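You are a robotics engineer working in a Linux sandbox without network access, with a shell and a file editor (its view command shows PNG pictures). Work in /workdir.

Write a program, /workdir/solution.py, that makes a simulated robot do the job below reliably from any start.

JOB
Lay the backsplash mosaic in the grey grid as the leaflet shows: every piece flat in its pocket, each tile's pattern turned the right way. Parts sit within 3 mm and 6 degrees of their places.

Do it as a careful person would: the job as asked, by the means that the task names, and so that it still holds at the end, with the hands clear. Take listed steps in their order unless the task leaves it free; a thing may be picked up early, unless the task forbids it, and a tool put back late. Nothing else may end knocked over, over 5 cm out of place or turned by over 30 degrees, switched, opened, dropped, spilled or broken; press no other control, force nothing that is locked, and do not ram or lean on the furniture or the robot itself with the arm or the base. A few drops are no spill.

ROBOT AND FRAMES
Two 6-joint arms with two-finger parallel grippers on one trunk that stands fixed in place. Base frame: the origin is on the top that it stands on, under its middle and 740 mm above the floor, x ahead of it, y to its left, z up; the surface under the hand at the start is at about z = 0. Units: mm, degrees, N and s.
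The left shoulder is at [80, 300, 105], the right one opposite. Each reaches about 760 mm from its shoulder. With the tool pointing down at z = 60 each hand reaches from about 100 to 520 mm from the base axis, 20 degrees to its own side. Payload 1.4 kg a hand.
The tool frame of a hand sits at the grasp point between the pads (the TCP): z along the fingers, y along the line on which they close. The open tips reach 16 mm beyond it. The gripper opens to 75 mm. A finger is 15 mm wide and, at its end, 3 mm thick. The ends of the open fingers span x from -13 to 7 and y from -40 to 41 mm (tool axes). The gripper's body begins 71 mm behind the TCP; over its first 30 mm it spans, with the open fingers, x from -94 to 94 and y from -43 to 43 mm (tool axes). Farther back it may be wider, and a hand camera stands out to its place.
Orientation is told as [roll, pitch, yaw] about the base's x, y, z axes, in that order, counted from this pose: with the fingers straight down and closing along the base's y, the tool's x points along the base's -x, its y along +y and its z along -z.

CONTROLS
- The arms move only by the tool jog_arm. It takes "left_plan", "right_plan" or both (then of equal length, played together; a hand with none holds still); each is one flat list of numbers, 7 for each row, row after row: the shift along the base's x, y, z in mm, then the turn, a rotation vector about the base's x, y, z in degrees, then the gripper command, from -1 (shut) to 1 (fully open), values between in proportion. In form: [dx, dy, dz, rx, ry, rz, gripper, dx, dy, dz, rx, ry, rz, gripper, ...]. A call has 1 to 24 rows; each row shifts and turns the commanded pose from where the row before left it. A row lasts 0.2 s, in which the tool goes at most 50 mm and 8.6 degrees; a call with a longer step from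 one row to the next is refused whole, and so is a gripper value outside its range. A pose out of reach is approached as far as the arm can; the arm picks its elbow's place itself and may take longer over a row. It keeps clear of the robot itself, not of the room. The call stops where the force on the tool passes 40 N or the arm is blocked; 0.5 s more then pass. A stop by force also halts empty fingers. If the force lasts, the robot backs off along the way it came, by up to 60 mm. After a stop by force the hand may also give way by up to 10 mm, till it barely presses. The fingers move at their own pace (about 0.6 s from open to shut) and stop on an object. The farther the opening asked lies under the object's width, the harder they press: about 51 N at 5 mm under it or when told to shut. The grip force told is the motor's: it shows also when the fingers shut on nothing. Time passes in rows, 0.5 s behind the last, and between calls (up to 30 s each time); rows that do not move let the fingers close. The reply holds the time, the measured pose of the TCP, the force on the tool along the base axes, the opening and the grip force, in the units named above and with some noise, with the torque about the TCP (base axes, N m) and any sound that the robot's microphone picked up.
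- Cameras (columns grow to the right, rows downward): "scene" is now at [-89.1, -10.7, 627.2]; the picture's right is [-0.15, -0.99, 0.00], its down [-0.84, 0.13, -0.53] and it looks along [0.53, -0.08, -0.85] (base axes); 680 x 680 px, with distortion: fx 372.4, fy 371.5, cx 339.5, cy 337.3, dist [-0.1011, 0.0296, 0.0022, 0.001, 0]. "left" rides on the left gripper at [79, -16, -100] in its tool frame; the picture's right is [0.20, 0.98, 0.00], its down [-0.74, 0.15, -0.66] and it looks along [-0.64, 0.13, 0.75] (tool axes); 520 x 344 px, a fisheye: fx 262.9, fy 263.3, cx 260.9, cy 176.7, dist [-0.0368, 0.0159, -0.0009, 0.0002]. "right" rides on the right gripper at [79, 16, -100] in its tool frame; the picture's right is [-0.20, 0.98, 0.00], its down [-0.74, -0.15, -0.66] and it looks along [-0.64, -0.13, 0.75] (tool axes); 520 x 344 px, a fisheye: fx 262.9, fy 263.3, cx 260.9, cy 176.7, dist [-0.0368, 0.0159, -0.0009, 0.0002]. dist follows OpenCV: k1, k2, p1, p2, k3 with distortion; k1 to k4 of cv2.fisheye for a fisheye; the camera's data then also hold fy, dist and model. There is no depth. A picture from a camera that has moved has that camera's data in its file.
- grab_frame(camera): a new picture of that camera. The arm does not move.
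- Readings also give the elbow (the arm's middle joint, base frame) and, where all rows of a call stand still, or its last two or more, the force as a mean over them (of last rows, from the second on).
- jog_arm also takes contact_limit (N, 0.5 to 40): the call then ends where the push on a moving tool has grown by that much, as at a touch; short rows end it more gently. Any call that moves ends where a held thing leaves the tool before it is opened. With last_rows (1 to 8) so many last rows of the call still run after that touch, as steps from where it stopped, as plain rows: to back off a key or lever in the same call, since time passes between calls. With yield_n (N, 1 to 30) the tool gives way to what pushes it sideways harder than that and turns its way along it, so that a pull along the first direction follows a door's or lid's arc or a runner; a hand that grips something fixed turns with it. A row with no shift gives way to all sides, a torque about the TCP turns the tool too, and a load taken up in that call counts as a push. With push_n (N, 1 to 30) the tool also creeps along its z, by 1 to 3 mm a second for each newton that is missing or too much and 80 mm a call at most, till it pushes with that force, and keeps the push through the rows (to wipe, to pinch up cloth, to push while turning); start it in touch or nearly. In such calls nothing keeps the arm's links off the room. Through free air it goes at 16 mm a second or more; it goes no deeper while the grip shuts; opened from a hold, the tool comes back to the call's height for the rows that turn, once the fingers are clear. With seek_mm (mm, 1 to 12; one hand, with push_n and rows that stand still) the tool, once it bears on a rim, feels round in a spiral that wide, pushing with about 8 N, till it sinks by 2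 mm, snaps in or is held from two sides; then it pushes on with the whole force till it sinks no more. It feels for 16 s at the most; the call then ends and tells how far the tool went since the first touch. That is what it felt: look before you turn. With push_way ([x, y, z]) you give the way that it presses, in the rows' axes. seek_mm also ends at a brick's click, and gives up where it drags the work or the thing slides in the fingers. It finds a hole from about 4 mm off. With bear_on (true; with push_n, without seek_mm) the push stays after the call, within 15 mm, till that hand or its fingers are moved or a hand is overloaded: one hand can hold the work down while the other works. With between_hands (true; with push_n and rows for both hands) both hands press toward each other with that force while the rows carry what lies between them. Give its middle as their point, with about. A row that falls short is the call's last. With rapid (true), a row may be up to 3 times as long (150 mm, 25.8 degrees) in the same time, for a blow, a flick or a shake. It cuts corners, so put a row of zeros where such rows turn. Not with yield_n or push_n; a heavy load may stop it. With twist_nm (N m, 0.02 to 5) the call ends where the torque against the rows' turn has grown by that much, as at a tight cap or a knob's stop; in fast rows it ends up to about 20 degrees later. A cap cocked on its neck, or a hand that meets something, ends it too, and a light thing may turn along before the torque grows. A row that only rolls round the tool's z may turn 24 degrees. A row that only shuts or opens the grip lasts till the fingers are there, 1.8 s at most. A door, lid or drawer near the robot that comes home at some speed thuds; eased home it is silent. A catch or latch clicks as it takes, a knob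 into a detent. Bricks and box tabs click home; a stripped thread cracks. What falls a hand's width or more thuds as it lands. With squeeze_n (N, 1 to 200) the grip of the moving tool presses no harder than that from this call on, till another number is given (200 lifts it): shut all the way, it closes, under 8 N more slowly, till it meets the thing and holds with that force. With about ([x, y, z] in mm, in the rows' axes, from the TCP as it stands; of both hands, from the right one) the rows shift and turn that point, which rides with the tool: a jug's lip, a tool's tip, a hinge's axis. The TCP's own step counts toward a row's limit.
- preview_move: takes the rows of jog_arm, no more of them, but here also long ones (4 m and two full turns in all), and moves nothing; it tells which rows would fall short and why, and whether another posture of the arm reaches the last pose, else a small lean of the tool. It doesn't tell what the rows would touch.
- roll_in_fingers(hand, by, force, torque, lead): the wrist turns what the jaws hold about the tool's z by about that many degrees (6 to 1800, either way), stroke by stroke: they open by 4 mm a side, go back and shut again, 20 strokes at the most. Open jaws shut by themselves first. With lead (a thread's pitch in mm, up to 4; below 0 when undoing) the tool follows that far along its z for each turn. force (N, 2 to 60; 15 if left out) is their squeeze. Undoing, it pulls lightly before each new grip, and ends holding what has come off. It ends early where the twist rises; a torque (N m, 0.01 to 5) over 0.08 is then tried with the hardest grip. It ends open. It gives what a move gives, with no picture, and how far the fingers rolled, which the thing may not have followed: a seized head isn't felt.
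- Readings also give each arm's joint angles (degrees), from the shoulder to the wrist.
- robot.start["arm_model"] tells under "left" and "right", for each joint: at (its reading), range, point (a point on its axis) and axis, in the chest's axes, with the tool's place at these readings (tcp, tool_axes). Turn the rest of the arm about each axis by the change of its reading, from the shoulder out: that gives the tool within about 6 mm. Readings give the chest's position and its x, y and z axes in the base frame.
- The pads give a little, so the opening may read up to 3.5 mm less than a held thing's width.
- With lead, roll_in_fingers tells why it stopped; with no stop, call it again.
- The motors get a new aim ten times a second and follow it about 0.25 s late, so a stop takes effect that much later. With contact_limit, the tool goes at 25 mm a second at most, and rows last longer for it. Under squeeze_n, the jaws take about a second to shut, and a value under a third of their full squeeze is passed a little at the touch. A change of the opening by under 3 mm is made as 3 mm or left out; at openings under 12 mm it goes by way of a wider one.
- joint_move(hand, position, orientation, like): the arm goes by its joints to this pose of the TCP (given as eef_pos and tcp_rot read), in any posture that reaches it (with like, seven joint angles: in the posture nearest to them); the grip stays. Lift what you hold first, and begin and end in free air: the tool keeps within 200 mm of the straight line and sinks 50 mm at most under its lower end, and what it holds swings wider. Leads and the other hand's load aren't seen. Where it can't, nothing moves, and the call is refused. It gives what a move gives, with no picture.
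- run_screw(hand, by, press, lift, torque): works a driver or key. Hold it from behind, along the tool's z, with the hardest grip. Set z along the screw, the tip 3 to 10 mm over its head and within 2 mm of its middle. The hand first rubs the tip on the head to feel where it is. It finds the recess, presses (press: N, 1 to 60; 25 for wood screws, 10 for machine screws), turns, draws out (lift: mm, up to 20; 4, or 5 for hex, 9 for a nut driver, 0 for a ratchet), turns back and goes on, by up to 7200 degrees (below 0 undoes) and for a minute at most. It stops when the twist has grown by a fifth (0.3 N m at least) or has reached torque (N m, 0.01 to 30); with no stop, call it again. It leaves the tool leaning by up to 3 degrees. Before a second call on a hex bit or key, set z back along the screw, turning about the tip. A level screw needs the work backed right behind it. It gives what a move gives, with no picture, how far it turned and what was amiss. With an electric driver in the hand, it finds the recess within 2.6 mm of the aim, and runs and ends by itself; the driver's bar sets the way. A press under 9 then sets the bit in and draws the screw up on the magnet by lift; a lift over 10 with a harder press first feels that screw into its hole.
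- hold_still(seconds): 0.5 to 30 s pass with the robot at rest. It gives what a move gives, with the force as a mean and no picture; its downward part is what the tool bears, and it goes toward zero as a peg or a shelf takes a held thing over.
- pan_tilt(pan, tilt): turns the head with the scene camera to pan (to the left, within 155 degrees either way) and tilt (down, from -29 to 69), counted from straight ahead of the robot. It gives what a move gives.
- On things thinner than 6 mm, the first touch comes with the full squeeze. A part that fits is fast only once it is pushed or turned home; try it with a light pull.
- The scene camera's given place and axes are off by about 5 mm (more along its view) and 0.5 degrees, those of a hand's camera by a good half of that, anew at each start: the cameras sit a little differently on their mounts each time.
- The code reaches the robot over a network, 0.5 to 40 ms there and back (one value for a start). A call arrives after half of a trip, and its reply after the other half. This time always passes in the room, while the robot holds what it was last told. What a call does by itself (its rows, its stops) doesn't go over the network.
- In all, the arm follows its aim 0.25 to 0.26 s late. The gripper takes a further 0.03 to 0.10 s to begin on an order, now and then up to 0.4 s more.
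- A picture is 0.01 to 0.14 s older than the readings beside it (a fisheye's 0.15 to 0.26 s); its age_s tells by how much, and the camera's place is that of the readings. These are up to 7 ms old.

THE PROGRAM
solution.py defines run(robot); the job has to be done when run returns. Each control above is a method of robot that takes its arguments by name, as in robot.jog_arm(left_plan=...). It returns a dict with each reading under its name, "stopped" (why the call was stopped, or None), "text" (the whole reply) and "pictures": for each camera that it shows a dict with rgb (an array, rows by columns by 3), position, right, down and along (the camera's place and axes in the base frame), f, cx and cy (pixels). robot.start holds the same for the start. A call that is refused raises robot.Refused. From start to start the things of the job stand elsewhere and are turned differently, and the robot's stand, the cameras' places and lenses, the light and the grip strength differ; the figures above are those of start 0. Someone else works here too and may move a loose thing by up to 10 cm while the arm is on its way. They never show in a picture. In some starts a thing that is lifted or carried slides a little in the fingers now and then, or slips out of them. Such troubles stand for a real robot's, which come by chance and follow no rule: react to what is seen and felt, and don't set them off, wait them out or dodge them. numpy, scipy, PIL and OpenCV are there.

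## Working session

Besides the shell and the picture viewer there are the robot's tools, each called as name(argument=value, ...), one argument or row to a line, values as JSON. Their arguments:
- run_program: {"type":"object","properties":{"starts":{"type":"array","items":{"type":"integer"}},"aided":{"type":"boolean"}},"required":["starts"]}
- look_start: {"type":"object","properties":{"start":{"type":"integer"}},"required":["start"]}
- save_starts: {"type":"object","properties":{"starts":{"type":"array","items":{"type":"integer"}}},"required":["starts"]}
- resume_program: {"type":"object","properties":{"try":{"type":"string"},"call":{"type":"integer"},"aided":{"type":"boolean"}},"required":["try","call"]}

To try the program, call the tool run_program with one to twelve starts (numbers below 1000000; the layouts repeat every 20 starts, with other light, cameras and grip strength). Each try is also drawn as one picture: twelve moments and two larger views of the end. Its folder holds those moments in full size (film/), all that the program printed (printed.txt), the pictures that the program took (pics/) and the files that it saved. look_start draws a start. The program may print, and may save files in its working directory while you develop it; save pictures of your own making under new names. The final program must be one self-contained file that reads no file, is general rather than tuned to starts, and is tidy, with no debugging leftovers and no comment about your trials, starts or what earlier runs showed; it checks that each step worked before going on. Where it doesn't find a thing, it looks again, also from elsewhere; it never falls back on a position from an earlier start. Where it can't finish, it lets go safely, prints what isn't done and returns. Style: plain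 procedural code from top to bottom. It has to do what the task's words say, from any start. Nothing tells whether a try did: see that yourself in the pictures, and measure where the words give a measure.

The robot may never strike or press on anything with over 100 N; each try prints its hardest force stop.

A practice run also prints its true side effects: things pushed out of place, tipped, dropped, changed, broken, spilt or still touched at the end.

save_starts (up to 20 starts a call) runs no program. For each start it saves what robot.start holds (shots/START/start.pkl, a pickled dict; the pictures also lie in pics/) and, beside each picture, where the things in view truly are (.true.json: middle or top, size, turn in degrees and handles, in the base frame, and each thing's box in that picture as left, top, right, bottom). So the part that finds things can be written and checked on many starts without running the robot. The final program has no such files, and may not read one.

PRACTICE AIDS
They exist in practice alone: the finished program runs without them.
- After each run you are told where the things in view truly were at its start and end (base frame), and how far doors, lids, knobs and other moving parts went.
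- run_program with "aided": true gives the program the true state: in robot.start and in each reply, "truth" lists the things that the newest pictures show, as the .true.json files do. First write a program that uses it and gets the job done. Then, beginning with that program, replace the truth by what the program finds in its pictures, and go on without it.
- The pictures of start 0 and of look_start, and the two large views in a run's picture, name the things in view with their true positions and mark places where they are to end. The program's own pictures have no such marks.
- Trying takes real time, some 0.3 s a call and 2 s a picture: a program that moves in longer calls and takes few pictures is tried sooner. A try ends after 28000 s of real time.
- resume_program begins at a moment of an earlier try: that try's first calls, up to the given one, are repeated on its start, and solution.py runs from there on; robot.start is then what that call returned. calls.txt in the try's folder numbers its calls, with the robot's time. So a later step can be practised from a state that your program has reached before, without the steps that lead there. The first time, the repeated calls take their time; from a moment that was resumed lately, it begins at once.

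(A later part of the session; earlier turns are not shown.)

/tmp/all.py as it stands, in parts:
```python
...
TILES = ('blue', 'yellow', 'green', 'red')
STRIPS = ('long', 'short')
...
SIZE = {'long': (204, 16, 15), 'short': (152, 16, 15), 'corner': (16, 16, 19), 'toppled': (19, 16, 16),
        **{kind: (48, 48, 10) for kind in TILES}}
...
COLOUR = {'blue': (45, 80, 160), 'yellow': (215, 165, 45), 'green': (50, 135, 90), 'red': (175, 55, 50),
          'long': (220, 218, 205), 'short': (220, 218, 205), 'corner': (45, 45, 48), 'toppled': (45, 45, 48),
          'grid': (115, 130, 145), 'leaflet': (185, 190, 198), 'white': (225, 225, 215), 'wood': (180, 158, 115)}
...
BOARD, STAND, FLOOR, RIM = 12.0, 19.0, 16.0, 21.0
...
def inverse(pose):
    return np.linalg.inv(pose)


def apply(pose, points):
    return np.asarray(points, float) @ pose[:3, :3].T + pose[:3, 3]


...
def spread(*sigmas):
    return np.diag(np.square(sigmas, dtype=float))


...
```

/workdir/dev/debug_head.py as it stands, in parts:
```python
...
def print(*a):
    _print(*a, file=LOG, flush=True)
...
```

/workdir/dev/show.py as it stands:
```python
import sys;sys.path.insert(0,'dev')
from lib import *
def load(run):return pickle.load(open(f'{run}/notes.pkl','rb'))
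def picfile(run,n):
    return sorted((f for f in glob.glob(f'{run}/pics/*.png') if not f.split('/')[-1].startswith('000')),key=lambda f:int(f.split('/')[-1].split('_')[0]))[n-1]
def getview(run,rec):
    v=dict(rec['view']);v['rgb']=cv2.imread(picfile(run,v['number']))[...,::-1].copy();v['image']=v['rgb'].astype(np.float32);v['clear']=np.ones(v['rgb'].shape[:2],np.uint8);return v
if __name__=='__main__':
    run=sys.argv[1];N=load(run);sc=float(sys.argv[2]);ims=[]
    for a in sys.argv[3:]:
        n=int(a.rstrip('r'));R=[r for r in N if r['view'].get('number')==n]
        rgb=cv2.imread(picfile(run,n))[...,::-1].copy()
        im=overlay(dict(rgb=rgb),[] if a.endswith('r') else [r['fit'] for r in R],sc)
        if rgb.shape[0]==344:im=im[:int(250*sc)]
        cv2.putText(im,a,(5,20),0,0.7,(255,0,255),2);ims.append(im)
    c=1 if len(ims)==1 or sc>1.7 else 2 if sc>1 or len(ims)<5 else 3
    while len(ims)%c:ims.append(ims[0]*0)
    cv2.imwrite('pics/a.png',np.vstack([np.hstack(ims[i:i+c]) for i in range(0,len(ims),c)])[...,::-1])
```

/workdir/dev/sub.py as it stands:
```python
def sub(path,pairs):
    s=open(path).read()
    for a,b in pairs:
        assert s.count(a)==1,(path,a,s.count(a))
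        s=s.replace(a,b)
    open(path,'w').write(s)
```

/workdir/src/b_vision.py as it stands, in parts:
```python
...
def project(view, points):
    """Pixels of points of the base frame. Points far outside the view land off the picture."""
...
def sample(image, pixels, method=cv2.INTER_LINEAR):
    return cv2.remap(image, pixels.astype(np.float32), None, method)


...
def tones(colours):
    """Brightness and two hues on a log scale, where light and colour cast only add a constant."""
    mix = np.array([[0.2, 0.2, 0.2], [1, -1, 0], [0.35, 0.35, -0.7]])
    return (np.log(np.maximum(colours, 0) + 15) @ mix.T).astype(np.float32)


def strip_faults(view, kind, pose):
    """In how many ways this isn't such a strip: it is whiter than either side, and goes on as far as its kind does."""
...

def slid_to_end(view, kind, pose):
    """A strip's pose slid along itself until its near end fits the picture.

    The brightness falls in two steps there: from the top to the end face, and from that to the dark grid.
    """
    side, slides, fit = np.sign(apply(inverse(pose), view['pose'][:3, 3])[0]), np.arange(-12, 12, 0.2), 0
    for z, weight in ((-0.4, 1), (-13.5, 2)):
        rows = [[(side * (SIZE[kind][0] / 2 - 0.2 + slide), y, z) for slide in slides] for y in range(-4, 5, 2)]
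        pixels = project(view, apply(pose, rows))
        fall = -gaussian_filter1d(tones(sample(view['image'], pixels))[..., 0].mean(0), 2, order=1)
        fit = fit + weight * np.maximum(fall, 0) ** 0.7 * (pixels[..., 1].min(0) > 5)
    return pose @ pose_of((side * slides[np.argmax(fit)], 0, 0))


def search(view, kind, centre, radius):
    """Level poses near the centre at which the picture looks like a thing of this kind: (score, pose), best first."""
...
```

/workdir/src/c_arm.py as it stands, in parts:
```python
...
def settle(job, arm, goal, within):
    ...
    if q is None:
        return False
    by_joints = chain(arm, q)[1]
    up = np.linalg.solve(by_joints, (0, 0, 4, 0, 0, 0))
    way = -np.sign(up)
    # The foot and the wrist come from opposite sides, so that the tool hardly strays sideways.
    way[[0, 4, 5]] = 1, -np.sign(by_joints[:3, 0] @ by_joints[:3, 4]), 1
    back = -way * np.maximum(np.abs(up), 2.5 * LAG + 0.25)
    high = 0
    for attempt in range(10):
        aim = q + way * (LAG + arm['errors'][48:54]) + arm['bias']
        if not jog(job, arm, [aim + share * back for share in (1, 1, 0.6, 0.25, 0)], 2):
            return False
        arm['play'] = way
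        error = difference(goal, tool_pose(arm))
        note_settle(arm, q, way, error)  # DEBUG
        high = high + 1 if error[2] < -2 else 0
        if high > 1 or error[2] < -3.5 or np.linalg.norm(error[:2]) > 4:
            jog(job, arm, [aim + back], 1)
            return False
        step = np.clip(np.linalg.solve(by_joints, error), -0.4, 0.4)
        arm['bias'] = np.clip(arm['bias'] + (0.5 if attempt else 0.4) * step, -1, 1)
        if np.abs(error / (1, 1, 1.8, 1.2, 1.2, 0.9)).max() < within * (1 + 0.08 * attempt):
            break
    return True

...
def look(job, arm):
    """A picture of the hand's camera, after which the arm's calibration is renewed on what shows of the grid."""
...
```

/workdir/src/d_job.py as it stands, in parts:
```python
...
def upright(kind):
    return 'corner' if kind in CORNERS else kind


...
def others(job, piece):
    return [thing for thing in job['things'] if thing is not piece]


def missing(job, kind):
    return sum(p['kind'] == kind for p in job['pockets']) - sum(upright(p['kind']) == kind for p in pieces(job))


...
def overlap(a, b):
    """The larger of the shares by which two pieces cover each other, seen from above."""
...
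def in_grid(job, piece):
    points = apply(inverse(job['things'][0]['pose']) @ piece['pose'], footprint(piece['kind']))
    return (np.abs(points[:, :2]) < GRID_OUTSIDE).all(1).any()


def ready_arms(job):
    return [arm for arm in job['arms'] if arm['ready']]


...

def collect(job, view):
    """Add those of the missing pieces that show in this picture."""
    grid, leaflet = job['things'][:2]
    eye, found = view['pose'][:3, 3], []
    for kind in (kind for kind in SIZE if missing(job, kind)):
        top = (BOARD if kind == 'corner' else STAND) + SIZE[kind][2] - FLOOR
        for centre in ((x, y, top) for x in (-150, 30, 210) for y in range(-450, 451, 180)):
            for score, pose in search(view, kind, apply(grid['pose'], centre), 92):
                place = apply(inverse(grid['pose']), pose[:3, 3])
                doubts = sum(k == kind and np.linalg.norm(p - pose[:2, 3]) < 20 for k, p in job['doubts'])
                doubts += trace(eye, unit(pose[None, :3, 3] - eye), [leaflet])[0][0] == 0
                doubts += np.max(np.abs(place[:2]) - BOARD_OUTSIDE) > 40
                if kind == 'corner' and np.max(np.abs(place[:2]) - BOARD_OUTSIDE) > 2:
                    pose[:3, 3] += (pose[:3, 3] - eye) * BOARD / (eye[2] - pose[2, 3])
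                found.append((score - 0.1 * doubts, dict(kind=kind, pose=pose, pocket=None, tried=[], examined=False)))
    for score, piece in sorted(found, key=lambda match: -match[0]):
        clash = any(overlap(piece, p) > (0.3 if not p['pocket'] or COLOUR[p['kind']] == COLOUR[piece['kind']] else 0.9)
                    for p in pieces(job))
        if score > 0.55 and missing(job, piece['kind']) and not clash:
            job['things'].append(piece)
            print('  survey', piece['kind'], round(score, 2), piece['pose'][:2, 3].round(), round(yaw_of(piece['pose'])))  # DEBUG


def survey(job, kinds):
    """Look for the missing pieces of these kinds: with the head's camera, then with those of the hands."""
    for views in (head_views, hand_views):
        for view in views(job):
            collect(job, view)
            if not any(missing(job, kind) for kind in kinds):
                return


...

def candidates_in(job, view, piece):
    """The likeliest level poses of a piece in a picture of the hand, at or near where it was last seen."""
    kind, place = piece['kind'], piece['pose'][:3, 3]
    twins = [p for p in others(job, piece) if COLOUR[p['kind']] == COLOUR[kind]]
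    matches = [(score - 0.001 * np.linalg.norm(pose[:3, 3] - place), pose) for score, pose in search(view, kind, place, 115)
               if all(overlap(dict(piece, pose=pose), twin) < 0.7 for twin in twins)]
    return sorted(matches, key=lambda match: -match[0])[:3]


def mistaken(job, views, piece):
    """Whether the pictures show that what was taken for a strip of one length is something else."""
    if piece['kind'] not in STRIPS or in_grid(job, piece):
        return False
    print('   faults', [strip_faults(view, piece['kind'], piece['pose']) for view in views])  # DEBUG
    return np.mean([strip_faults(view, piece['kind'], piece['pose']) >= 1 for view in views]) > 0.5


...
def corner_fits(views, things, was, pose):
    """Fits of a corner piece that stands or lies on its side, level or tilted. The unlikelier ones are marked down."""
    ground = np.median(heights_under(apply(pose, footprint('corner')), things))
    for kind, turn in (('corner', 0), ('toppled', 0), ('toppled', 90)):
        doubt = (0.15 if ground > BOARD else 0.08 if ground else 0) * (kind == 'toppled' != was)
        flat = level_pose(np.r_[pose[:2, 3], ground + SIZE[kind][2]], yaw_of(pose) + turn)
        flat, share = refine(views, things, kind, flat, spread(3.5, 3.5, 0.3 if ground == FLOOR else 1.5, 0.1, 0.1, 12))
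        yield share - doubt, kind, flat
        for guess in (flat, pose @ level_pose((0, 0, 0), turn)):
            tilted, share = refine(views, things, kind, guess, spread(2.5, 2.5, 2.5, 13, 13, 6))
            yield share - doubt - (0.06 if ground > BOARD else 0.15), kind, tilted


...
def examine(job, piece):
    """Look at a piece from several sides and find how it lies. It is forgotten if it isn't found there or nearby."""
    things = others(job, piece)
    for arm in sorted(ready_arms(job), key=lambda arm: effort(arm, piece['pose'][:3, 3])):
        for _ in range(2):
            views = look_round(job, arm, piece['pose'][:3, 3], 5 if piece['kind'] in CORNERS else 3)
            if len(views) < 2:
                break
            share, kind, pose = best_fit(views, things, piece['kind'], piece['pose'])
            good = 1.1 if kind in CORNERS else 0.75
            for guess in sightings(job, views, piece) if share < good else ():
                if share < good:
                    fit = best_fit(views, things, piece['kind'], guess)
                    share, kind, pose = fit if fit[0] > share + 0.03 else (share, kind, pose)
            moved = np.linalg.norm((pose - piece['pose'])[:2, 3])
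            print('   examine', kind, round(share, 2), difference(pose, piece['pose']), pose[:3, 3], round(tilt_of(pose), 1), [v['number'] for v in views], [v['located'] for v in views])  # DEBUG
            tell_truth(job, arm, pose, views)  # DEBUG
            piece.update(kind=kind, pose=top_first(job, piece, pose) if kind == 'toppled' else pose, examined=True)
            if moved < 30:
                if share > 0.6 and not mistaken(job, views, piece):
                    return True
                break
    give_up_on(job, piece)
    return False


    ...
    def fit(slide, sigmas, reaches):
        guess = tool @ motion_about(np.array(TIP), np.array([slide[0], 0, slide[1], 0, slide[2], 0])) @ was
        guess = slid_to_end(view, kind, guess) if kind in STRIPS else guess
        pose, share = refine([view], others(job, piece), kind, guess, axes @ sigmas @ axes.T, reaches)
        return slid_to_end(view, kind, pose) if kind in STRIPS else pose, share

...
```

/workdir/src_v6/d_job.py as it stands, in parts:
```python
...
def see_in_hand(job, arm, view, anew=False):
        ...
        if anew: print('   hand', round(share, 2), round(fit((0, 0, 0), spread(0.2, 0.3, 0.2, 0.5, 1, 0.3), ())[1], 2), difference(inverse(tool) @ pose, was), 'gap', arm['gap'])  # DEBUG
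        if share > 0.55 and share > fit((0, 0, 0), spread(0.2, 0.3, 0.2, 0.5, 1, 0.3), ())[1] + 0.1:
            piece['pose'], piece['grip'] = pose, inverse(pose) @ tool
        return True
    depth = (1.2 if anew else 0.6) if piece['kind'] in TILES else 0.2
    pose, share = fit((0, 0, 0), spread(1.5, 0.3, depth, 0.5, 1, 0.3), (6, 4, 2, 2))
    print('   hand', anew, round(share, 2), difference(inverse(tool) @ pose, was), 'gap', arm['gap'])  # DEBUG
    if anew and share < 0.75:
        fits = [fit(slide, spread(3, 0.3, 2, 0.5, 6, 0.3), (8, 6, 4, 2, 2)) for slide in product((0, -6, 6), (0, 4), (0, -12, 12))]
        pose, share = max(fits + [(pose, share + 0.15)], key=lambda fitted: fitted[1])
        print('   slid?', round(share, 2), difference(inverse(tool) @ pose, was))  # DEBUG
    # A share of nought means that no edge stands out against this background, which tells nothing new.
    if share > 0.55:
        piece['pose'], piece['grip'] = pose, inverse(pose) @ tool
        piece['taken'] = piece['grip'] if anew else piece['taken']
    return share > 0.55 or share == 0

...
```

```bash
cd /workdir && sed -n 381,760p src/d_job.py
```

```text
    def pairings(pick, drop):
        return [(a + b, key, end[2] - key[2]) for (key, a), (end, b) in product(pick.items(), drop.items())
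                if key[:2] == end[:2] and (end[2] - key[2]) % SYMMETRY[kind] == 0]

    table = [[pairings(pick, drop) for pick in picks] for drop in drops]
    costs = np.array([[min(min(ways)[0], 200) if ways else 300 for ways in row] for row in table])
    plans = []
    for index, piece in enumerate(candidates):
        rest = np.delete(costs[1:], index, axis=1)
        for cost, key, turn in table[0][index]:
            target = pocket['pose'] @ level_pose((0, 0, 0), turn)
            plans.append(make_plan(job, cost + rest[linear_sum_assignment(rest)].sum(), piece, key,
                                   target=target, end=target @ grip_of(kind, key[2], key[1])))
    return plans


def free_spots(job, piece):
    """The nearest free places where a piece of this size has lain; for a corner piece also the middle row of tiles."""
    kind, rest = upright(piece['kind']), others(job, piece)[2:]
    spots = [dict(spot, kind=kind) for spot in job['spots']
             if SIZE[spot['kind']] == SIZE[kind] and not any(overlap(spot, other) for other in rest)]
    spots.sort(key=lambda spot: np.linalg.norm((spot['pose'] - piece['pose'])[:2, 3]))
    tiles = [pocket['pose'] for pocket in job['pockets'][4:8] if pocket['piece'] and kind == 'corner']
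    return spots[:4 - len(tiles)] + [dict(kind=kind, pose=raised(tile, SIZE[kind][2])) for tile in tiles]


def tipping(costs):
    """Those of the grips on a toppled piece with which the hand leans far over its top."""
    return {key: cost for key, cost in costs.items() if grip_of('toppled', key[2], key[1])[0, 2] < -0.3}


def relay_plans(job, piece):
    """Ways to set a piece down at a free spot.

    A toppled piece is taken with the hand leaning over its top and let go with it leaning the other way, so that it
    tips upright. Where the hand can't lean so, the piece is first laid down turned another way.
    """
    picks, ways, toppled = grip_costs(job, piece, True), [], piece['kind'] == 'toppled'
    for spot in free_spots(job, piece):
        pairs = product((tipping(picks) if toppled else picks).items(), grip_costs(job, spot, False).items())
        ways += [(a + b, key, spot, end) for (key, a), (end, b) in pairs
                 if end[0] == key[0] and (abs(end[1] - key[1]) >= 60 if toppled else end[1] == key[1])]
        for turn in (0, 90, 180, 270) if toppled else ():
            lying = dict(kind='toppled', pose=spot['pose'] @ level_pose((0, 0, SIZE['toppled'][2] - SIZE['corner'][2]), turn))
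            drops = grip_costs(job, lying, False)
            onward = 25 + min(tipping(drops).values(), default=np.inf)
            ways += [(picks[key] + drops[key] + onward, key, lying, key) for key in drops if key in picks and onward < np.inf]
    return [make_plan(job, cost, piece, key, target=None, spot=spot, end=spot['pose'] @ grip_of(spot['kind'], end[2], end[1]))
            for cost, key, spot, end in ways]


def allowed(job, plan):
    """Ask the robot whether it can stand at the plan's poses without meeting itself."""
    arm = plan['arm']
    make_room(job, arm)
    for pose in (approach(job, plan['piece'], plan['grip'])[2], plan['end']):
        above, down = solve(arm, raised(pose, HOVER)), solve(arm, pose)
        keys = list(np.linspace(arm['aim'], above, 13)[1:]) + [down]
        try:
            text = job['robot'].preview_move(**rows_through(arm, keys)[0])['text']
        except job['robot'].Refused:
            return False
        if 'fall short' in text:
            print('   preview', plan['tag'], text[:200])  # DEBUG
            return False
    return True


def choose_plan(job, pocket):
    """The best thing to do next for a pocket, or None. Pieces that lie in the grid or on others are taken first."""
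    def in_the_way(piece):
        return in_grid(job, piece) or any(overlap(piece, p) > 0.1 for p in loose(job) if p is not piece)

    candidates = [piece for piece in loose(job) if overlap(piece, pocket) > 0.1]
    candidates = candidates or list(filter(in_the_way, loose(job, pocket['kind']))) or loose(job, pocket['kind'])
    plans = [plan for plan in direct_plans(job, pocket) if any(plan['piece'] is piece for piece in candidates)]
    for piece in [None] + candidates:
        for plan in sorted(relay_plans(job, piece) if piece else plans, key=lambda plan: plan['cost'])[:20]:
            if allowed(job, plan):
                return plan
    return None


# ---------------------------------------------------------------- handling a piece

def holds(arm, piece):
    return -3.8 < arm['gap'] - SIZE[piece['kind']][1] < 1


def standing_on(piece, tool, level):
    """This pose of the tool, raised or lowered so that its load comes down to this level."""
    return raised(tool, level - apply(tool @ inverse(piece['grip']), corners_of(piece['kind']))[:, 2].min())


def vantage(job, arm, kind, tool, height):
    """A pose above a grip from which the camera, which sits off to one side, sees both sides of the piece alike."""
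    aside, half = arm['mount'][1, 3], SIZE[kind][1] / 2 - 8
    above, gap = raised(tool, height), wide(job, kind, tool)
    shifted = above @ pose_of((0, np.clip(aside, -half, half) - aside, 0))
    return shifted if strain(job, arm, shifted, gap) < strain(job, arm, above, gap) + 6 else above


def pick(job, arm, piece, grip):
    """Take a piece and lift it. False if it wasn't where it was thought to be, or didn't come along."""
    kind, was, things = piece['kind'], piece['pose'], others(job, piece)
    tool = tool_on(piece, grip)
    rise(job, arm, CARRY + 25)
    anchor(job, arm)
    if not move(job, arm, vantage(job, arm, kind, tool, max(HOVER, CARRY + 30 - tool[2, 3])), wide(job, kind, tool), 1):
        return False
    if not piece['examined'] and not locate(job, look(job, arm), piece):
        return False
    change = difference(piece['pose'], was)
    cost, _, tool = approach(job, piece, grip)
    if np.linalg.norm(change[:2]) > 25 or abs(change[5]) > 25 or cost + strain(job, arm, tool, SIZE[kind][1] + 14) == np.inf:
        return False
    gap = wide(job, kind, tool)
    height = 14 + max(0, -finger_room(tool, SIZE[kind][1], gap + 24, things) - 9)
    if not move(job, arm, vantage(job, arm, kind, tool, height), gap, 2):
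        return False
    doubt = 0.3 if piece['examined'] and in_grid(job, piece) else 1
    pose, share = refine([look(job, arm)], things, kind, piece['pose'], doubt ** 2 * spread(2, 2, 1 if kind in TILES else 0.2, 0.5, 0.5, 2), (6 * doubt + 0.5, 3, 2, 2))
    print('   close', round(share, 2), difference(pose, piece['pose']), pose[:3, 3], round(tilt_of(pose), 1))  # DEBUG
    if share < 0.5:
        return False
    piece['pose'] = pose
    cost, opening, tool = approach(job, piece, grip)
    if cost == np.inf or not (move(job, arm, raised(tool, 13), opening) and settle(job, arm, tool, 0.6)):
        return False
    set_fingers(job, arm, 0)
    if not holds(arm, piece):
        print('   empty', arm['gap'])  # DEBUG
        set_fingers(job, arm, opening)
        return False
    if not piece['tried'] and not in_grid(job, piece) and tilt_of(pose) < 3:
        job['spots'].append(dict(kind=kind, pose=level_pose(pose[:3, 3], yaw_of(pose))))
    # The pads centre and square the piece; along them it stays as it lay.
    off = difference(inverse(tool_pose(arm)) @ pose, inverse(grip))
    in_hand = motion_about(inverse(grip)[:3, 3], off * (1, 0, 1, 0, 1, 0)) @ inverse(grip)
    arm['held'], piece['grip'], piece['taken'], piece['source'] = piece, inverse(in_hand), inverse(in_hand), pose
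    return move(job, arm, standing_on(piece, tool_pose(arm), max(CARRY, pose[2, 3] + 3)))


def see_in_hand(job, arm, view, anew=False):
    """Measure how the held piece sits between the fingers. False if it is gone or can't be made out.

    Anew, it is also looked for where it would be after sliding.
    """
    piece, tool = arm['held'], tool_pose(arm)
    if not holds(arm, piece):
        return False
    kind, was, about_tips = piece['kind'], inverse(piece['taken']), np.eye(6)
    about_tips[:3, 3:] = np.radians(np.cross(np.eye(3), was[:3, 3] - TIP)).T
    axes = np.kron(np.eye(2), tool[:3, :3]) @ about_tips

    def fit(slide, sigmas, reaches):
        guess = tool @ motion_about(np.array(TIP), np.array([slide[0], 0, slide[1], 0, slide[2], 0])) @ was
        guess = slid_to_end(view, kind, guess) if kind in STRIPS else guess
        pose, share = refine([view], others(job, piece), kind, guess, axes @ sigmas @ axes.T, reaches)
        return slid_to_end(view, kind, pose) if kind in STRIPS else pose, share

    if kind in CORNERS:
        # Little shows of a black piece between black fingers, so only a clearly better fit counts.
        pose, share = fit((0, 0, 0), spread(1.5, 0.3, 0.2, 0.5, 1, 0.3), ()) if anew else (None, 0)
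        if anew: print('   hand', round(share, 2), round(fit((0, 0, 0), spread(0.2, 0.3, 0.2, 0.5, 1, 0.3), ())[1], 2), difference(inverse(tool) @ pose, was), 'gap', arm['gap'])  # DEBUG
        if share > 0.55 and share > fit((0, 0, 0), spread(0.2, 0.3, 0.2, 0.5, 1, 0.3), ())[1] + 0.1:
            piece['pose'], piece['grip'] = pose, inverse(pose) @ tool
        return True
    depth = (1.2 if anew else 0.6) if kind in TILES else 0.2
    pose, share = fit((0, 0, 0), spread(1.5, 0.3, depth, 0.5, 1, 0.3), (6, 4, 2, 2))
    print('   hand', anew, round(share, 2), difference(inverse(tool) @ pose, was), 'gap', arm['gap'])  # DEBUG
    if anew and share < 0.75:
        fits = [fit(slide, spread(3, 0.3, 1.7 * depth, 0.5, 6, 0.3), (8, 6, 4, 2, 2)) for slide in product((0, -6, 6), (0, 4), (0, -12, 12))]
        pose, share = max(fits + [(pose, share + 0.15)], key=lambda fitted: fitted[1])
        print('   slid?', round(share, 2), difference(inverse(tool) @ pose, was))  # DEBUG
    # A share of nought means that no edge stands out against this background, which tells nothing new.
    if share > 0.55:
        piece['pose'], piece['grip'] = pose, inverse(pose) @ tool
        piece['taken'] = piece['grip'] if anew else piece['taken']
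    return share > 0.55 or share == 0


def miss_of(kind, pose, target):
    """How far a piece's lower corners lie from their places in the pocket: along it, across it and above it."""
    return apply(inverse(target) @ turned_towards(pose, target, SYMMETRY[kind]), corners_of(kind)) - corners_of(kind)


def play_used(kind, pose, target):
    """The share of the pocket's play that a piece at this pose takes up."""
    play = (1.4, 1.4) if kind in TILES else (1.4, 2.2) if kind in STRIPS else (2.2, 2.2)
    return np.max(np.abs(miss_of(kind, pose, target)[:, :2]) / play)


def lower(job, arm, target):
    """Bring the held piece down to just over its pocket, steering by the camera. False if that couldn't be done."""
    piece = arm['held']
    kind = piece['kind']
    if not (move(job, arm, raised(target @ piece['grip'], max(15, SIZE[kind][2] + 2)), rest=2) and see_in_hand(job, arm, look(job, arm))):
        return False
    for attempt in range(6):
        height = max(5, release_height(job, piece, target @ piece['grip']))
        if not settle(job, arm, raised(target @ piece['grip'], height), 0.45 if kind in TILES else 0.55):
            return False
        view = look(job, arm)
        if not (see_in_hand(job, arm, view) and view['located']):
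            return False
        miss = miss_of(kind, piece['pose'], target); print('   servo', miss[:, :2].mean(0), np.abs(miss[:, :2]).max(0), miss[:, 2], round(height, 1))  # DEBUG
        if play_used(kind, piece['pose'], target) < 0.5 + 0.07 * attempt:
            return True
        # Down here, between its neighbours, a piece has no room for a large correction.
        if np.abs(miss_of(kind, piece['pose'], target)[:, :2]).max() > 3:
            return False
    return False


def let_go(job, arm, air):
    piece, arm['held'] = arm['held'], None
    set_fingers(job, arm, SIZE[piece['kind']][1] + air)


def place(job, arm, target):
    """Carry the held piece over its pocket, lower it and let go. False if that couldn't be done."""
    piece = arm['held']
    true_target, target = target, target @ pose_of(OFFSETS.pop(0)) if OFFSETS else target  # DEBUG
    for attempt in range(3):
        rise(job, arm, standing_on(piece, tool_pose(arm), CARRY)[2, 3])
        if attempt:
            anchor(job, arm)
        if not (holds(arm, piece) and move(job, arm, standing_on(piece, target @ piece['grip'], CARRY), rest=2)):
            return False
        seen = see_in_hand(job, arm, look(job, arm), True)
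        if seen and strain(job, arm, target @ piece['grip'], arm['gap']) < np.inf and lower(job, arm, target):
            let_go(job, arm, 4)
            piece['pose'] = target
            piece['pose'] = true_target  # DEBUG
            return True
    return False


def set_down(job, arm, tool, spot):
    """Set the held piece down with this pose of the tool, so that it comes to lie as the spot tells."""
    piece = arm['held']
    ground = apply(spot['pose'], corners_of(spot['kind']))[:, 2].min()
    for pose, level in ((tool_pose(arm), CARRY), (tool, CARRY), (tool, ground + 8), (tool, ground + 1)):
        if not (holds(arm, piece) and move(job, arm, standing_on(piece, pose, level), rest=1)):
            break
    if holds(arm, piece):
        let_go(job, arm, 8)
        turn = yaw_of(inverse(spot['pose']) @ piece['pose'])
        piece.update(kind=spot['kind'], pose=spot['pose'] @ level_pose((0, 0, 0), turn))


def carry_out(job, plan):
    """Move a piece as planned. However that goes, the hand ends empty, and the piece's pose is the best guess."""
    arm, piece = plan['arm'], plan['piece']
    picked = pick(job, arm, piece, plan['grip'])
    picked = picked and drop_test(job, arm, plan)  # DEBUG
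    if picked and plan['target'] is None:
        set_down(job, arm, plan['end'], plan['spot'])
    elif picked:
        place(job, arm, plan['target'])
    if arm['held'] and holds(arm, piece):
        print('   PUT BACK')  # DEBUG
        set_down(job, arm, piece['source'] @ piece['grip'], dict(kind=piece['kind'], pose=piece['source']))
    if arm['held']:
        print('   FALLEN', piece['pose'][:3, 3], arm['gap'])  # DEBUG
        arm['held'] = None
        piece['pose'] = level_pose(np.r_[piece['pose'][:2, 3], STAND + SIZE[piece['kind']][2]], yaw_of(piece['pose']))
    piece['tried'].append(plan['key'])


def lies_in(piece, pocket):
    """Whether a piece lies flat in a pocket, turned the right way."""
    kind = pocket['kind']
    miss = miss_of(kind, piece['pose'], pocket['pose']); print('   SEAT', piece['kind'], round(play_used(kind, piece['pose'], pocket['pose']), 2), miss[:, :2].mean(0), miss[:, 2])  # DEBUG
    return (piece['kind'] == kind and play_used(kind, piece['pose'], pocket['pose']) < 1.6
            and np.abs(miss_of(kind, piece['pose'], pocket['pose'])[:, 2]).max() < 1.8)


def rub_home(job, plan, radius):
    """Press the fingertips on a tile that rides on a rib, and slide it in circles until it drops in."""
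    arm, grip, target = plan['arm'], plan['grip'], plan['target']
    touch = target @ pose_of(-apply(grip, TIP) * (0, 0, 1) + (0, 0, 6.5 * np.hypot(grip[2, 0], grip[2, 1]))) @ grip
    off = (plan['piece']['pose'] - target)[:3, 3]
    make_room(job, arm)
    if not (move(job, arm, raised(touch, 30), 22) and move(job, arm, raised(pose_of(off) @ touch, 7), rest=2)):
        return
    first = np.arctan2(-off[1], -off[0])
    shifts = [off + (0, 0, 2), off, off - (0, 0, 2), (0, 0, off[2] - 2)]
    shifts += [(size * np.cos(first + angle), size * np.sin(first + angle), z) for angle, size, z in zip(
        np.linspace(0, 4 * np.pi, 17), radius * np.minimum(np.linspace(2, 0, 17), 1), np.linspace(off[2] - 2, -1.5, 17))]
    aims = [solve(arm, pose_of(shift) @ touch, arm['q']) for shift in shifts]
    if all(aim is not None for aim in aims):
        jog(job, arm, [aim + 0.5 * arm['bias'] for aim in aims], 1)
        print('   rubbed', difference(tool_pose(arm), touch), arm['force'])  # DEBUG


def fill(job, pocket):
    """One attempt to fill a pocket."""
    kind = pocket['kind']
    if missing(job, kind):
        survey(job, [kind])
    # From afar, a corner piece that stands can't be told from one that lies on its side.
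    for piece in loose(job, kind):
        if kind in CORNERS and not piece['examined']:
            examine(job, piece)
    plan = choose_plan(job, pocket)
    if plan:
        print(pocket['name'], plan['tag'], 'relay' * (plan['target'] is None), plan['piece']['pose'][:2, 3].round(), 't', job['time'], '#', job['shots'])  # DEBUG
        carry_out(job, plan)
        pocket['plan'] = pocket['plan'] if plan['target'] is None else plan
    else:
        print('NO PLAN', pocket['name'])  # DEBUG
    for piece in [plan['piece']] if plan else loose(job, kind):
        for radius in (5, 6.5, 8, None):
            if not examine(job, piece):
                break
            if lies_in(piece, pocket):
                flat = level_pose(np.r_[piece['pose'][:2, 3], pocket['pose'][2, 3]], yaw_of(piece['pose']))
                piece['pose'], piece['pocket'], pocket['piece'] = flat, pocket, piece
                return
            if not (radius and kind in TILES and pocket['plan'] and play_used(kind, piece['pose'], pocket['pose']) < 6):
                break
            rub_home(job, dict(pocket['plan'], piece=piece), radius)


def verify(job):
    """Look the mosaic over, and strike off the pieces that don't lie in their pockets after all."""
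    views = [look(job, arm) for arm in ready_arms(job) for _ in tour(job, arm, 3)]
    for pocket in (pocket for pocket in job['pockets'] if pocket['piece']):
        piece = pocket['piece']
        pose, share = refine(views, others(job, piece), piece['kind'], piece['pose'], spread(2, 2, 2, 3, 3, 3), (4, 3, 2, 2))
        print('verify', pocket['name'], round(share, 2))  # DEBUG
        if share < 0.7 or not lies_in(dict(piece, pose=pose), pocket):
            piece['pocket'] = pocket['piece'] = None
            if examine(job, piece) and lies_in(piece, pocket):
                piece['pocket'], pocket['piece'] = pocket, piece


def run(robot):
    job = dict(robot=robot, arms=[make_arm(robot.start, name) for name in ('left', 'right')],
               things=[], doubts=[], spots=[])
    begin_notes(job)  # DEBUG
    if not find_grid(job):
        print('Not done: the grid was not found.')
        return
    grid = job['things'][0]['pose']
    job['pockets'] = [dict(kind=kind, name=f'{kind} piece at ({x}, {y})', piece=None, plan=None,
                           pose=grid @ level_pose((x, y, SIZE[kind][2]), yaw))
                      for step in STEPS for kind, x, y, yaw in step]
    survey(job, SIZE)
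    setup_test(job)  # DEBUG
    for arm in job['arms']:
        arm['ready'] = calibrate(job, arm) or calibrate(job, arm)
    for _ in range(2):
        for pocket in job['pockets']:
            if SKIP([p is pocket for p in job['pockets']].index(True)): continue  # DEBUG
            for _ in range(7):
                if _ >= ATTEMPTS: break  # DEBUG
                if not pocket['piece']:
                    fill(job, pocket)
        verify(job)
        if all(pocket['piece'] for pocket in job['pockets']):
            break
        if all(p['piece'] or SKIP(i) for i, p in enumerate(job['pockets'])): break  # DEBUG
    make_room(job, None)
    for pocket in job['pockets']:
        if not pocket['piece']:
            print(f"Not done: the {pocket['name']} of the grid isn't laid.")
```

```bash
cd /workdir && cp -r src src_v7 && cat dev/s6.py && cat dev/sub.py && cat dev/debug_head.py && cat dev/build.py && cat dev/fin.py && cat dev/brief.sh
```

```text
import sys;sys.path.insert(0,'dev')
from show import *
true=[];
for run in sys.argv[1:]:
    N=load(run);G={};grid={r['view']['number']:r for r in N if r['tag']=='grid'}
    for r in N:
        if r['tag'] in STRIPS and r['fit'] and r['caller'] in('best_fit','put_on_ground'):G.setdefault(tuple(v['number'] for v in r['views']),[]).append(r)
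    for k,R in G.items():
        r=max(R,key=lambda r:r['fit']['share']);pose=r['fit']['motion']@r['start'];out=[]
        for v in r['views']:
            v=getview(run,dict(view=v));a=grid[v['number']]['arm'];mask_hand(v,a['mount'],a['gap'])
            along=np.linspace(-0.45,0.45,20)*SIZE[r['tag']][0]
            px=project(v,apply(pose,[[(x,y,0) for x in along] for y in(0,-24,24)]));T=tones(sample(v['image'],px));c=sample(v['clear'],px,cv2.INTER_NEAREST)>0
            out.append((np.median(T[0,c[0],0])-np.median(tones(v['image'])[v['clear']>0,0]),np.median(T[0,c[0],0])-np.median(T[1:,:,0][c[1:]])))
        m=np.mean(out,0);true.append(m)
        if m.min()<0.1:print(run,k,round(r['fit']['share'],2),pose[:3,3],np.array(out).T.round(2).tolist())
print(len(true),np.percentile(true,[10,20,50,90],axis=0))
def sub(path,pairs):
    s=open(path).read()
    for a,b in pairs:
        assert s.count(a)==1,(path,a,s.count(a))
        s=s.replace(a,b)
    open(path,'w').write(s)

import pickle, sys, time, traceback
np.set_printoptions(precision=2, suppress=True, linewidth=190)
NOTES, JOGS, JOB, ATTEMPTS = [], [], {}, 7
def setup_test(job):
    pass
def begin_notes(job):
    JOB['job'] = job; job['time'] = 0
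def drop_test(job, arm, plan):
    share = DROPS.pop(0) if DROPS else None
    if share is None:
        return True
    path = route(job, arm, standing_on(plan['piece'], plan['end'], CARRY)); n = min(len(path) - 1, max(1, int(share * len(path))))
    print('   TEST DROP', share)
    jog(job, arm, path[:n], 0); arm['opening'] = SIZE[plan['piece']['kind']][1] + 12; jog(job, arm, path[n:n + 3], 0)
    set_fingers(job, arm, 0); set_fingers(job, arm, 0)
    return False
def note(tag, view, fit, job=None, arm=None, start=None):
    views = [{k: v for k, v in view.items() if k not in ('rgb', 'image', 'clear')} for view in (view if isinstance(view, list) else [view])]
    view = views[0]
    rec = dict(tag=tag, view=view, views=views, fit=fit, start=start, caller=sys._getframe(2).f_code.co_name)
    if job:
        rec['things'] = [dict(kind=t['kind'], pose=t['pose'], pocket=bool(t.get('pocket'))) for t in job['things']]
    if arm:
        rec['arm'] = {k: v for k, v in arm.items() if k in ('name', 'q', 'play', 'gap', 'mount', 'errors')}
    if fit:
        rec['fit'] = dict(fit, edges={k: v.astype(np.float32) for k, v in fit['edges'].items() if k in ('pixels', 'normal', 'offset', 'rest', 'strength', 'view', 'trust')})
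    NOTES.append(rec)
    if tag in ('grid', 'mount', 'head'):
        print('     #%d' % view.get('number', -1), tag, fit and (round(float(fit['share']), 2), fit['count']), fit and fit['x'])
def note_jog(arm, before, part, reply, arrived):
    arm['force'] = reply[arm['name'] + '_ft_force']; JOB['job']['time'] = reply['time_s']
    JOGS.append(dict(arm=arm['name'], before=before, aim0=arm['aim'], aims=np.array(part), q=arm['q'], gap=arm['gap'], opening=arm['opening'], force=arm['force'], t=reply['time_s'], held=bool(arm['held']), stopped=reply['stopped']))
    if not arrived:
        print('   STOP', str(reply['stopped'])[:90], [l[:150] for l in reply['text'].splitlines() if 'out of reach' in l], part[-1] - arm['q'], tool_pose(arm)[:3, 3], arm['gap'], arm['force'])
    for line in reply['text'].splitlines():
        if 'sound' in line.lower() or 'heard' in line.lower():
            print('   SOUND', line[:200])
def note_settle(arm, q, way, error):
    JOGS[-1].update(goal=q, way=way, error=error, bias=arm['bias'])
    print('      settle', error, arm['bias'])
_run = run
_print = print
LOG = open('log.txt', 'w')
def print(*a):
    _print(*a, file=LOG, flush=True)
def run(robot):
    t = time.time(); c = time.process_time()
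    try:
        _run(robot)
    except SystemExit:
        pass
    except Exception:
        print(traceback.format_exc()); _print(traceback.format_exc()[-600:])
    _print('real', round(time.time() - t), 'cpu', round(time.process_time() - c), 'empty', [i for i, p in enumerate(JOB['job'].get('pockets', [])) if not p['piece'] and not SKIP(i)])
    pickle.dump(NOTES, open('notes.pkl', 'wb')); pickle.dump(JOGS, open('jogs.pkl', 'wb'))
def note_corner(kind, views, things, start, result):
    note(kind, views, None, dict(things=things), start=start); NOTES[-1].update(result=result, caller=sys._getframe(2).f_code.co_name)
    return result
def tell_truth(job, arm, pose, views):
    if not job.get('truth'):
        return
    def near(truth):
        truth = truth['things'] if isinstance(truth, dict) else truth
        return [t for t in truth if np.linalg.norm(np.array(t.get('centre', (0, 0, 0)))[:2] - pose[:2, 3]) < 22]
    seen = [t for v in views for t in near(v['truth'])][-1:]
    if not seen:
        job['robot'].pan_tilt(pan=150, tilt=-20); job['robot'].hold_still(seconds=0.5)
        for camera in ('scene', 'left' if arm['name'] == 'right' else 'right'):
            job['truth'] = job['robot'].grab_frame(camera=camera).get('truth'); job['shots'] += 1
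        seen = near(job['truth'])
    for t in seen:
        print('   TRUTH', *[v for k, v in t.items() if k not in ('box', 'size')])
import glob,sys,re
src=''.join(open(f).read() for f in sorted(glob.glob('/workdir/src/[a-y]_*.py')))
if sys.argv[1]=='clean':
    src=''.join(l for l in src.splitlines(True) if '# DEBUG' not in l)
else:
    src+=open('/workdir/dev/debug_head.py').read()+'SKIP=lambda i:False\nOFFSETS=[]\nDROPS=[]\n'+'\n'.join(sys.argv[2:])+'\n'
compile(src,'x','exec');open('/workdir/solution.py','w').write(src)
import sys;sys.path.insert(0,'dev')
from show import *
TRAY={**{k:(285,-65) for k in(0,9,13)},**{k:(285,-165) for k in(1,4,11,19)},**{k:(335,-115) for k in(2,5,8,10,12,15,16,17,18)},**{k:(285,-115) for k in(3,6,7,14)}}
for run in sys.argv[1:]:
    N=load(run);c=np.array(TRAY[int(run.split('start')[1])%20]);P=[s for st in STEPS for s in st];last={};leaf=[]
    for r in N:
        for v in r['views']:
            T=v.get('truth') or [];T=T['things'] if isinstance(T,dict) else T
            for t in T:
                if 'leaflet' in t['name'] and (not leaf or (leaf[-1][1]!=t['centre'] and v['number']>leaf[-1][0])):leaf.append((v['number'],t['centre']))
                for i,(k,x,y,yaw) in enumerate(P):
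                    if k in t['name'] and np.hypot(*(np.array(t['centre'][:2])-c-(x,y)))<12 and v['number']>=last.get(i,(0,))[0]:
                        last[i]=(v['number'],np.array(t['centre'])-(*(c+(x,y)),0),wrapped(t['yaw']-yaw,SYMMETRY[k]),t['tilt'])
    bad=[(i,last.get(i)) for i in range(20) if i not in last or np.abs(last[i][1][:2]).max()>2.5 or abs(last[i][1][2]-(21 if i<12 else 24 if i<16 else 26))>0.6 or abs(last[i][2])>5 or last[i][3]>3]
    print(run,'bad',bad,'cubes',[(last[i][0],*last[i][1],last[i][2],last[i][3]) for i in range(16,20) if i in last].__repr__().replace('np.float64',''),'leaflet',leaf)
#!/bin/bash
# brief.sh run [from-pattern] [n]
grep -v "settle\|  #[0-9]\|survey" $1/log.txt | sed -n "/${2:-grid}/,\$p" | sed 's/np.float64//g; s/  */ /g; s/True/T/g; s/False/F/g' | cut -c1-${4:-150} | head -${3:-80}
```

```bash
cd /workdir && ls runs | tr '\n' ' ' && OMP_NUM_THREADS=1 timeout 500 python3 dev/s6.py runs/020_start* runs/019_start* runs/018_start* 2>&1 | cut -c1-220 | tail -30
```

```text
002_start1 003_start0 004_start1 005_start0 005_start13 005_start9 006_start0 007_start0 008_start0 008_start2 009_start20 009_start21 009_start22 009_start23 009_start24 009_start30 010_start0 011_start21 011_start22 011_start23 011_start30 012_start21 012_start25 012_start40 012_start43 013_start0 014_start26 014_start29 014_start31 014_start32 015_start0 016_start0 016_start10 016_start2 016_start3 017_start0 017_start10 017_start17 017_start3 018_start0 019_start0 020_start0 020_start10 020_start2 020_start3 runs/020_start2 (202, 203, 204) 0.97 [ 253.2  -104.04   31.18] [[0.1899999976158142, 0.05999999865889549, 0.019999999552965164], [0.41999998688697815, 0.11999999731779099, 0.12999999523162842]]
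runs/020_start3 (153,) 0.41 [ 186.88 -166.62   31.01] [[-0.14000000059604645], [-0.11999999731779099]]
runs/020_start3 (154, 155, 156) 0.78 [179.27 -68.93  26.93] [[-0.019999999552965164, -0.05999999865889549, -0.18000000715255737], [0.14000000059604645, -0.029999999329447746, -0.07000000029802322]]
runs/020_start3 (159, 160, 161) 0.98 [ 184.79 -141.31   14.78] [[-0.009999999776482582, -0.11999999731779099, -0.23999999463558197], [-0.009999999776482582, -0.09000000357627869, -0.15000000596046448]]
runs/020_start3 (164, 165, 166) 0.65 [ 184.19 -145.47   25.25] [[-0.05000000074505806, -0.03999999910593033, -0.10000000149011612], [0.15000000596046448, 0.029999999329447746, -0.07999999821186066]]
runs/020_start3 (170, 171, 172) 0.76 [ 184.84 -147.52   24.18] [[-0.15000000596046448, -0.17000000178813934, -0.15000000596046448], [-0.14000000059604645, -0.17000000178813934, -0.17000000178813934]]
runs/020_start3 (176, 177, 178) 0.8 [ 184.32 -147.17   25.04] [[-0.07999999821186066, -0.12999999523162842, -0.14000000059604645], [-0.07999999821186066, -0.14000000059604645, -0.18000000715255737]]
runs/020_start3 (182, 183, 184) 0.78 [ 182.51 -146.72   32.25] [[-0.15000000596046448, -0.05999999865889549, -0.10999999940395355], [-0.0, -0.019999999552965164, -0.009999999776482582]]
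runs/020_start3 (187, 188) 0.9 [ 180.62 -145.06   26.03] [[-0.07000000029802322, -0.009999999776482582], [0.019999999552965164, 0.05999999865889549]]
Traceback (most recent call last):
  File "/workdir/dev/s6.py", line 5, in <module>
    N=load(run);G={};grid={r['view']['number']:r for r in N if r['tag']=='grid'}
  File "/workdir/dev/show.py", line 3, in load
    def load(run):return pickle.load(open(f'{run}/notes.pkl','rb'))
                                     ~~~~^^^^^^^^^^^^^^^^^^^^^^^^^
FileNotFoundError: [Errno 2] No such file or directory: 'runs/019_start0/notes.pkl'
```

```bash
cd /workdir && cat > /tmp/e1.py <<'EOF'
import sys;sys.path.insert(0,'dev')
from sub import sub
sub('src/b_vision.py',[
('''def slid_to_end(view, kind, pose):''','''def strip_brightness(view, kind, pose):
    """By how much a strip's top is brighter than what lies beside it."""
    rows = [[(x, y, 0) for x in np.linspace(-0.45, 0.45, 20) * SIZE[kind][0]] for y in (0, -24, 24)]
    pixels = project(view, apply(pose, rows))
    brightness = tones(sample(view['image'], pixels))[..., 0]
    clear = sample(view['clear'], pixels, cv2.INTER_NEAREST) > 0
    top, beside = brightness[0][clear[0]], brightness[1:][clear[1:]]
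    return np.median(top) - np.median(beside) if len(top) and len(beside) else 0


def slid_to_end(view, kind, pose):'''),
])
sub('src/c_arm.py',[
('''    high = 0
    for attempt in range(10):''','''    amiss = 0
    for attempt in range(10):'''),
('''        high = high + 1 if error[2] < -2 else 0
        if high > 1 or error[2] < -3.5 or np.linalg.norm(error[:2]) > 4:''','''        amiss = amiss + 1 if error[2] < -2 or np.linalg.norm(error[:2]) > 4 else 0
        if amiss > 1 or error[2] < -5 or np.linalg.norm(error[:2]) > 6:'''),
])
sub('src/d_job.py',[
('''def collect(job, view):
    """Add those of the missing pieces that show in this picture."""
''','''def spot_pieces(job, view):
    """What may be missing pieces in this picture, as (score, piece)."""
'''),
('''    for score, piece in sorted(found, key=lambda match: -match[0]):
        clash''','''    return found


def collect(job, found, needed):
    """Take on the best of these as the missing pieces, unless their place is taken."""
    for score, piece in sorted(found, key=lambda match: -match[0]):
        clash'''),
('''        if score > 0.55 and missing''','''        if score > needed and missing'''),
('''    for views in (head_views, hand_views):
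        for view in views(job):
            collect(job, view)
            if not any(missing(job, kind) for kind in kinds):
                return
''','''    found = []
    for views in (head_views, hand_views):
        for view in views(job):
            found += spot_pieces(job, view)
            collect(job, found, 0.68)
            if not any(missing(job, kind) for kind in kinds):
                return
    # Only when everything has been looked at is a poor likeness worth a closer look.
    if ready_arms(job):
        collect(job, [match for match in found if upright(match[1]['kind']) in kinds], 0.55)
'''),
('''    kind, place = piece['kind'], piece['pose'][:3, 3]
    twins = [p for p in others(job, piece) if COLOUR[p['kind']] == COLOUR[kind]]
    matches = [(score - 0.001 * np.linalg.norm(pose[:3, 3] - place), pose) for score, pose in search(view, kind, place, 115)
               if all(overlap(dict(piece, pose=pose), twin) < 0.7 for twin in twins)]
''','''    place = piece['pose'][:3, 3]
    matches = [(score - 0.001 * np.linalg.norm(pose[:3, 3] - place), pose)
               for score, pose in search(view, piece['kind'], place, 115) if not is_twin(job, piece, pose)]
'''),
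('''def candidates_in(job, view, piece):''','''def is_twin(job, piece, pose):
    """Whether what lies at this pose is not this piece, but another one of its colour."""
    return any(overlap(dict(piece, pose=pose), other) > 0.7 for other in others(job, piece)
               if COLOUR[other['kind']] == COLOUR[piece['kind']])


def candidates_in(job, view, piece):'''),
('''    if piece['kind'] not in STRIPS or in_grid(job, piece):
        return False
    print('   faults', [strip_faults(view, piece['kind'], piece['pose']) for view in views])  # DEBUG
    return np.mean([strip_faults(view, piece['kind'], piece['pose']) >= 1 for view in views]) > 0.5
''','''    kind, pose = piece['kind'], piece['pose']
    if kind not in STRIPS:
        return False
    print('   faults', [strip_faults(view, kind, pose) for view in views], np.array([strip_brightness(view, kind, pose) for view in views]))  # DEBUG
    if np.mean([strip_brightness(view, kind, pose) for view in views]) < 0.08:
        return True
    return not in_grid(job, piece) and np.mean([strip_faults(view, kind, pose) >= 1 for view in views]) > 0.5
'''),
('''        doubt = (0.15 if ground > BOARD else 0.08 if ground else 0) * (kind == 'toppled' != was)''',
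 '''        doubt = 0.17 * (kind == 'toppled' != was)'''),
('''                    share, kind, pose = fit if fit[0] > share + 0.03 else (share, kind, pose)
''','''                    if fit[0] > share + 0.03 and not is_twin(job, piece, fit[2]):
                        share, kind, pose = fit
'''),
('''spread(3, 0.3, 1.7 * depth, 0.5, 6, 0.3)''','''spread(3, 0.3, 2, 0.5, 6, 0.3)'''),
('''    if share > 0.55:
        piece['pose'], piece['grip'] = pose, inverse(pose) @ tool
        piece['taken'] = piece['grip'] if anew else piece['taken']
    return share > 0.55 or share == 0
''','''    seen = share > (0.55 if kind in TILES else 0.4)
    if seen:
        piece['pose'], piece['grip'] = pose, inverse(pose) @ tool
        piece['taken'] = piece['grip'] if anew else piece['taken']
    return seen or share == 0
'''),
('''[:, 2]).max() < 1.8)''','''[:, 2]).max() < 2.6)'''),
])
EOF
python3 /tmp/e1.py && grep -h "SEAT" runs/020_start*/log.txt | awk '{print}' | sed 's/  */ /g' | head -120 | cut -c1-100 | awk '{k=$2; print}' | grep -v "blue\|yellow\|green\|red" | head -50
```

```text
 SEAT short 0.33 [0.46 0.08] [ 0.06 -0.24 -0.01 -0.31]
 SEAT short 0.07 [0.04 0.15] [-0.18 -0.21 -0.13 -0.15]
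 SEAT long 0.3 [-0.17 -0.3 ] [ 0.14 -0.04 0.04 -0.14]
 SEAT long 0.22 [ 0.27 -0.1 ] [ 0.28 -0.32 0.36 -0.25]
 SEAT corner 0.35 [0.73 0.38] [-0.2 -0.2 -0.2 -0.2]
 SEAT corner 0.19 [-0. -0.36] [-0.2 -0.2 -0.2 -0.2]
 SEAT corner 0.24 [-0.02 0.38] [-0.05 -0.04 -0.04 -0.04]
 SEAT toppled 86.34 [ 89.48 189.81] [6.8 6.81 6.8 6.81]
 SEAT corner 39.78 [84.15 87.51] [10.06 10.05 10.06 10.05]
 SEAT corner 0.19 [-0.23 0.15] [-0.05 -0.05 -0.06 -0.06]
 SEAT short 0.3 [-0.42 0.2 ] [0.68 0.36 0.34 0.02]
 SEAT short 0.02 [0. 0.] [0.42 0.36 0.2 0.14]
 SEAT long 0.17 [0.21 0.11] [ 0.53 1.13 -0.76 -0.15]
 SEAT long 0.16 [-0.2 -0.01] [ 0.4 -0.23 1. 0.36]
 SEAT corner 0.33 [0.69 0.4 ] [-0.2 -0.2 -0.19 -0.19]
 SEAT corner 0.15 [-0.25 -0.14] [-0.19 -0.19 -0.2 -0.2 ]
 SEAT corner 0.4 [0.84 0.17] [-0.27 0.07 0.13 0.47]
 SEAT corner 0.28 [0.21 0.44] [-0.24 -0.13 0.09 0.2 ]
 SEAT short 0.26 [0.02 0.41] [-0.05 -0.41 0.14 -0.21]
 SEAT short 105.18 [ 0.64 -231.25] [4.15 3.29 3.35 2.48]
 SEAT short 0.35 [-0.48 -0.36] [ 0.01 -0.06 -0.01 -0.08]
 SEAT long 0.31 [-0.4 -0.16] [0.34 0.14 0.33 0.13]
 SEAT long 2.38 [-3.3 0.39] [ 4.4 4.41 -0.3 -0.29]
 SEAT long 0.37 [-0.18 -0.4 ] [ 0.21 -0.24 0.43 -0.01]
 SEAT corner 21.71 [46.72 19.17] [-4.35 -4.34 -4.35 -4.35]
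 SEAT toppled 20.61 [44.72 20.42] [-4.27 -3.55 -5.94 -5.21]
 SEAT corner 0.38 [ 0.61 -0.24] [-0.07 -0.07 -0.07 -0.06]
 SEAT corner 0.24 [-0.29 0.5 ] [-0.2 -0.2 -0.19 -0.19]
 SEAT corner 40.52 [ 89.13 -34.58] [10.22 10.21 10.21 10.2 ]
 SEAT corner 0.35 [0.55 0.73] [0.09 0.08 0.08 0.08]
 SEAT toppled 88.32 [ 90.51 194.26] [7.13 7.12 7.13 7.12]
 SEAT corner 39.39 [86.28 28.52] [9.81 9.81 9.81 9.81]
 SEAT corner 0.22 [-0.34 -0.06] [-0.06 -0.05 -0.07 -0.05]
 SEAT short 0.16 [0.08 0.23] [ 1.02 0.35 0.32 -0.36]
 SEAT short 0.65 [-0.9 -0.02] [0.08 0.48 0.04 0.43]
 SEAT long 0.61 [-0.81 0.09] [-0.48 0.15 -0.22 0.41]
 SEAT long 0.33 [ 0.44 -0.12] [ 1.21 0.81 0.13 -0.28]
 SEAT corner 0.4 [0.67 0.09] [-0.19 -0.19 -0.2 -0.2 ]
 SEAT corner 0.19 [-0.42 0.26] [-0.11 -0.12 -0.1 -0.11]
 SEAT corner 0.31 [0.62 0.6 ] [-0.11 -0.11 -0.11 -0.11]
 SEAT corner 0.28 [-0.47 -0.28] [ 0. 0. -0. -0.]
 SEAT short 2.99 [ 4.12 -1.05] [ 0.24 -0.51 4.23 3.48]
 SEAT short 1.86 [-2.54 -0.1 ] [ 4.61 3.99 0.36 -0.26]
 SEAT short 0.04 [-0.02 0.06] [ 0.55 -0.17 0.54 -0.18]
 SEAT short 1.88 [ 2.59 -0.48] [ 0.31 -0.2 4.14 3.63]
 SEAT short 0.49 [-0.02 -0.69] [ 0.23 -0.2 0.12 -0.32]
 SEAT long 0.05 [ 0.04 -0.11] [-0.07 0.04 -0. 0.11]
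 SEAT long 5.27 [-7.27 0.4 ] [4.18 4.28 0.03 0.13]
 SEAT long 0.34 [ 0.46 -0.41] [ 0.07 -0.07 0.44 0.3 ]
 SEAT corner 0.18 [0.35 0.03] [0.1 0.1 0.1 0.1]
```

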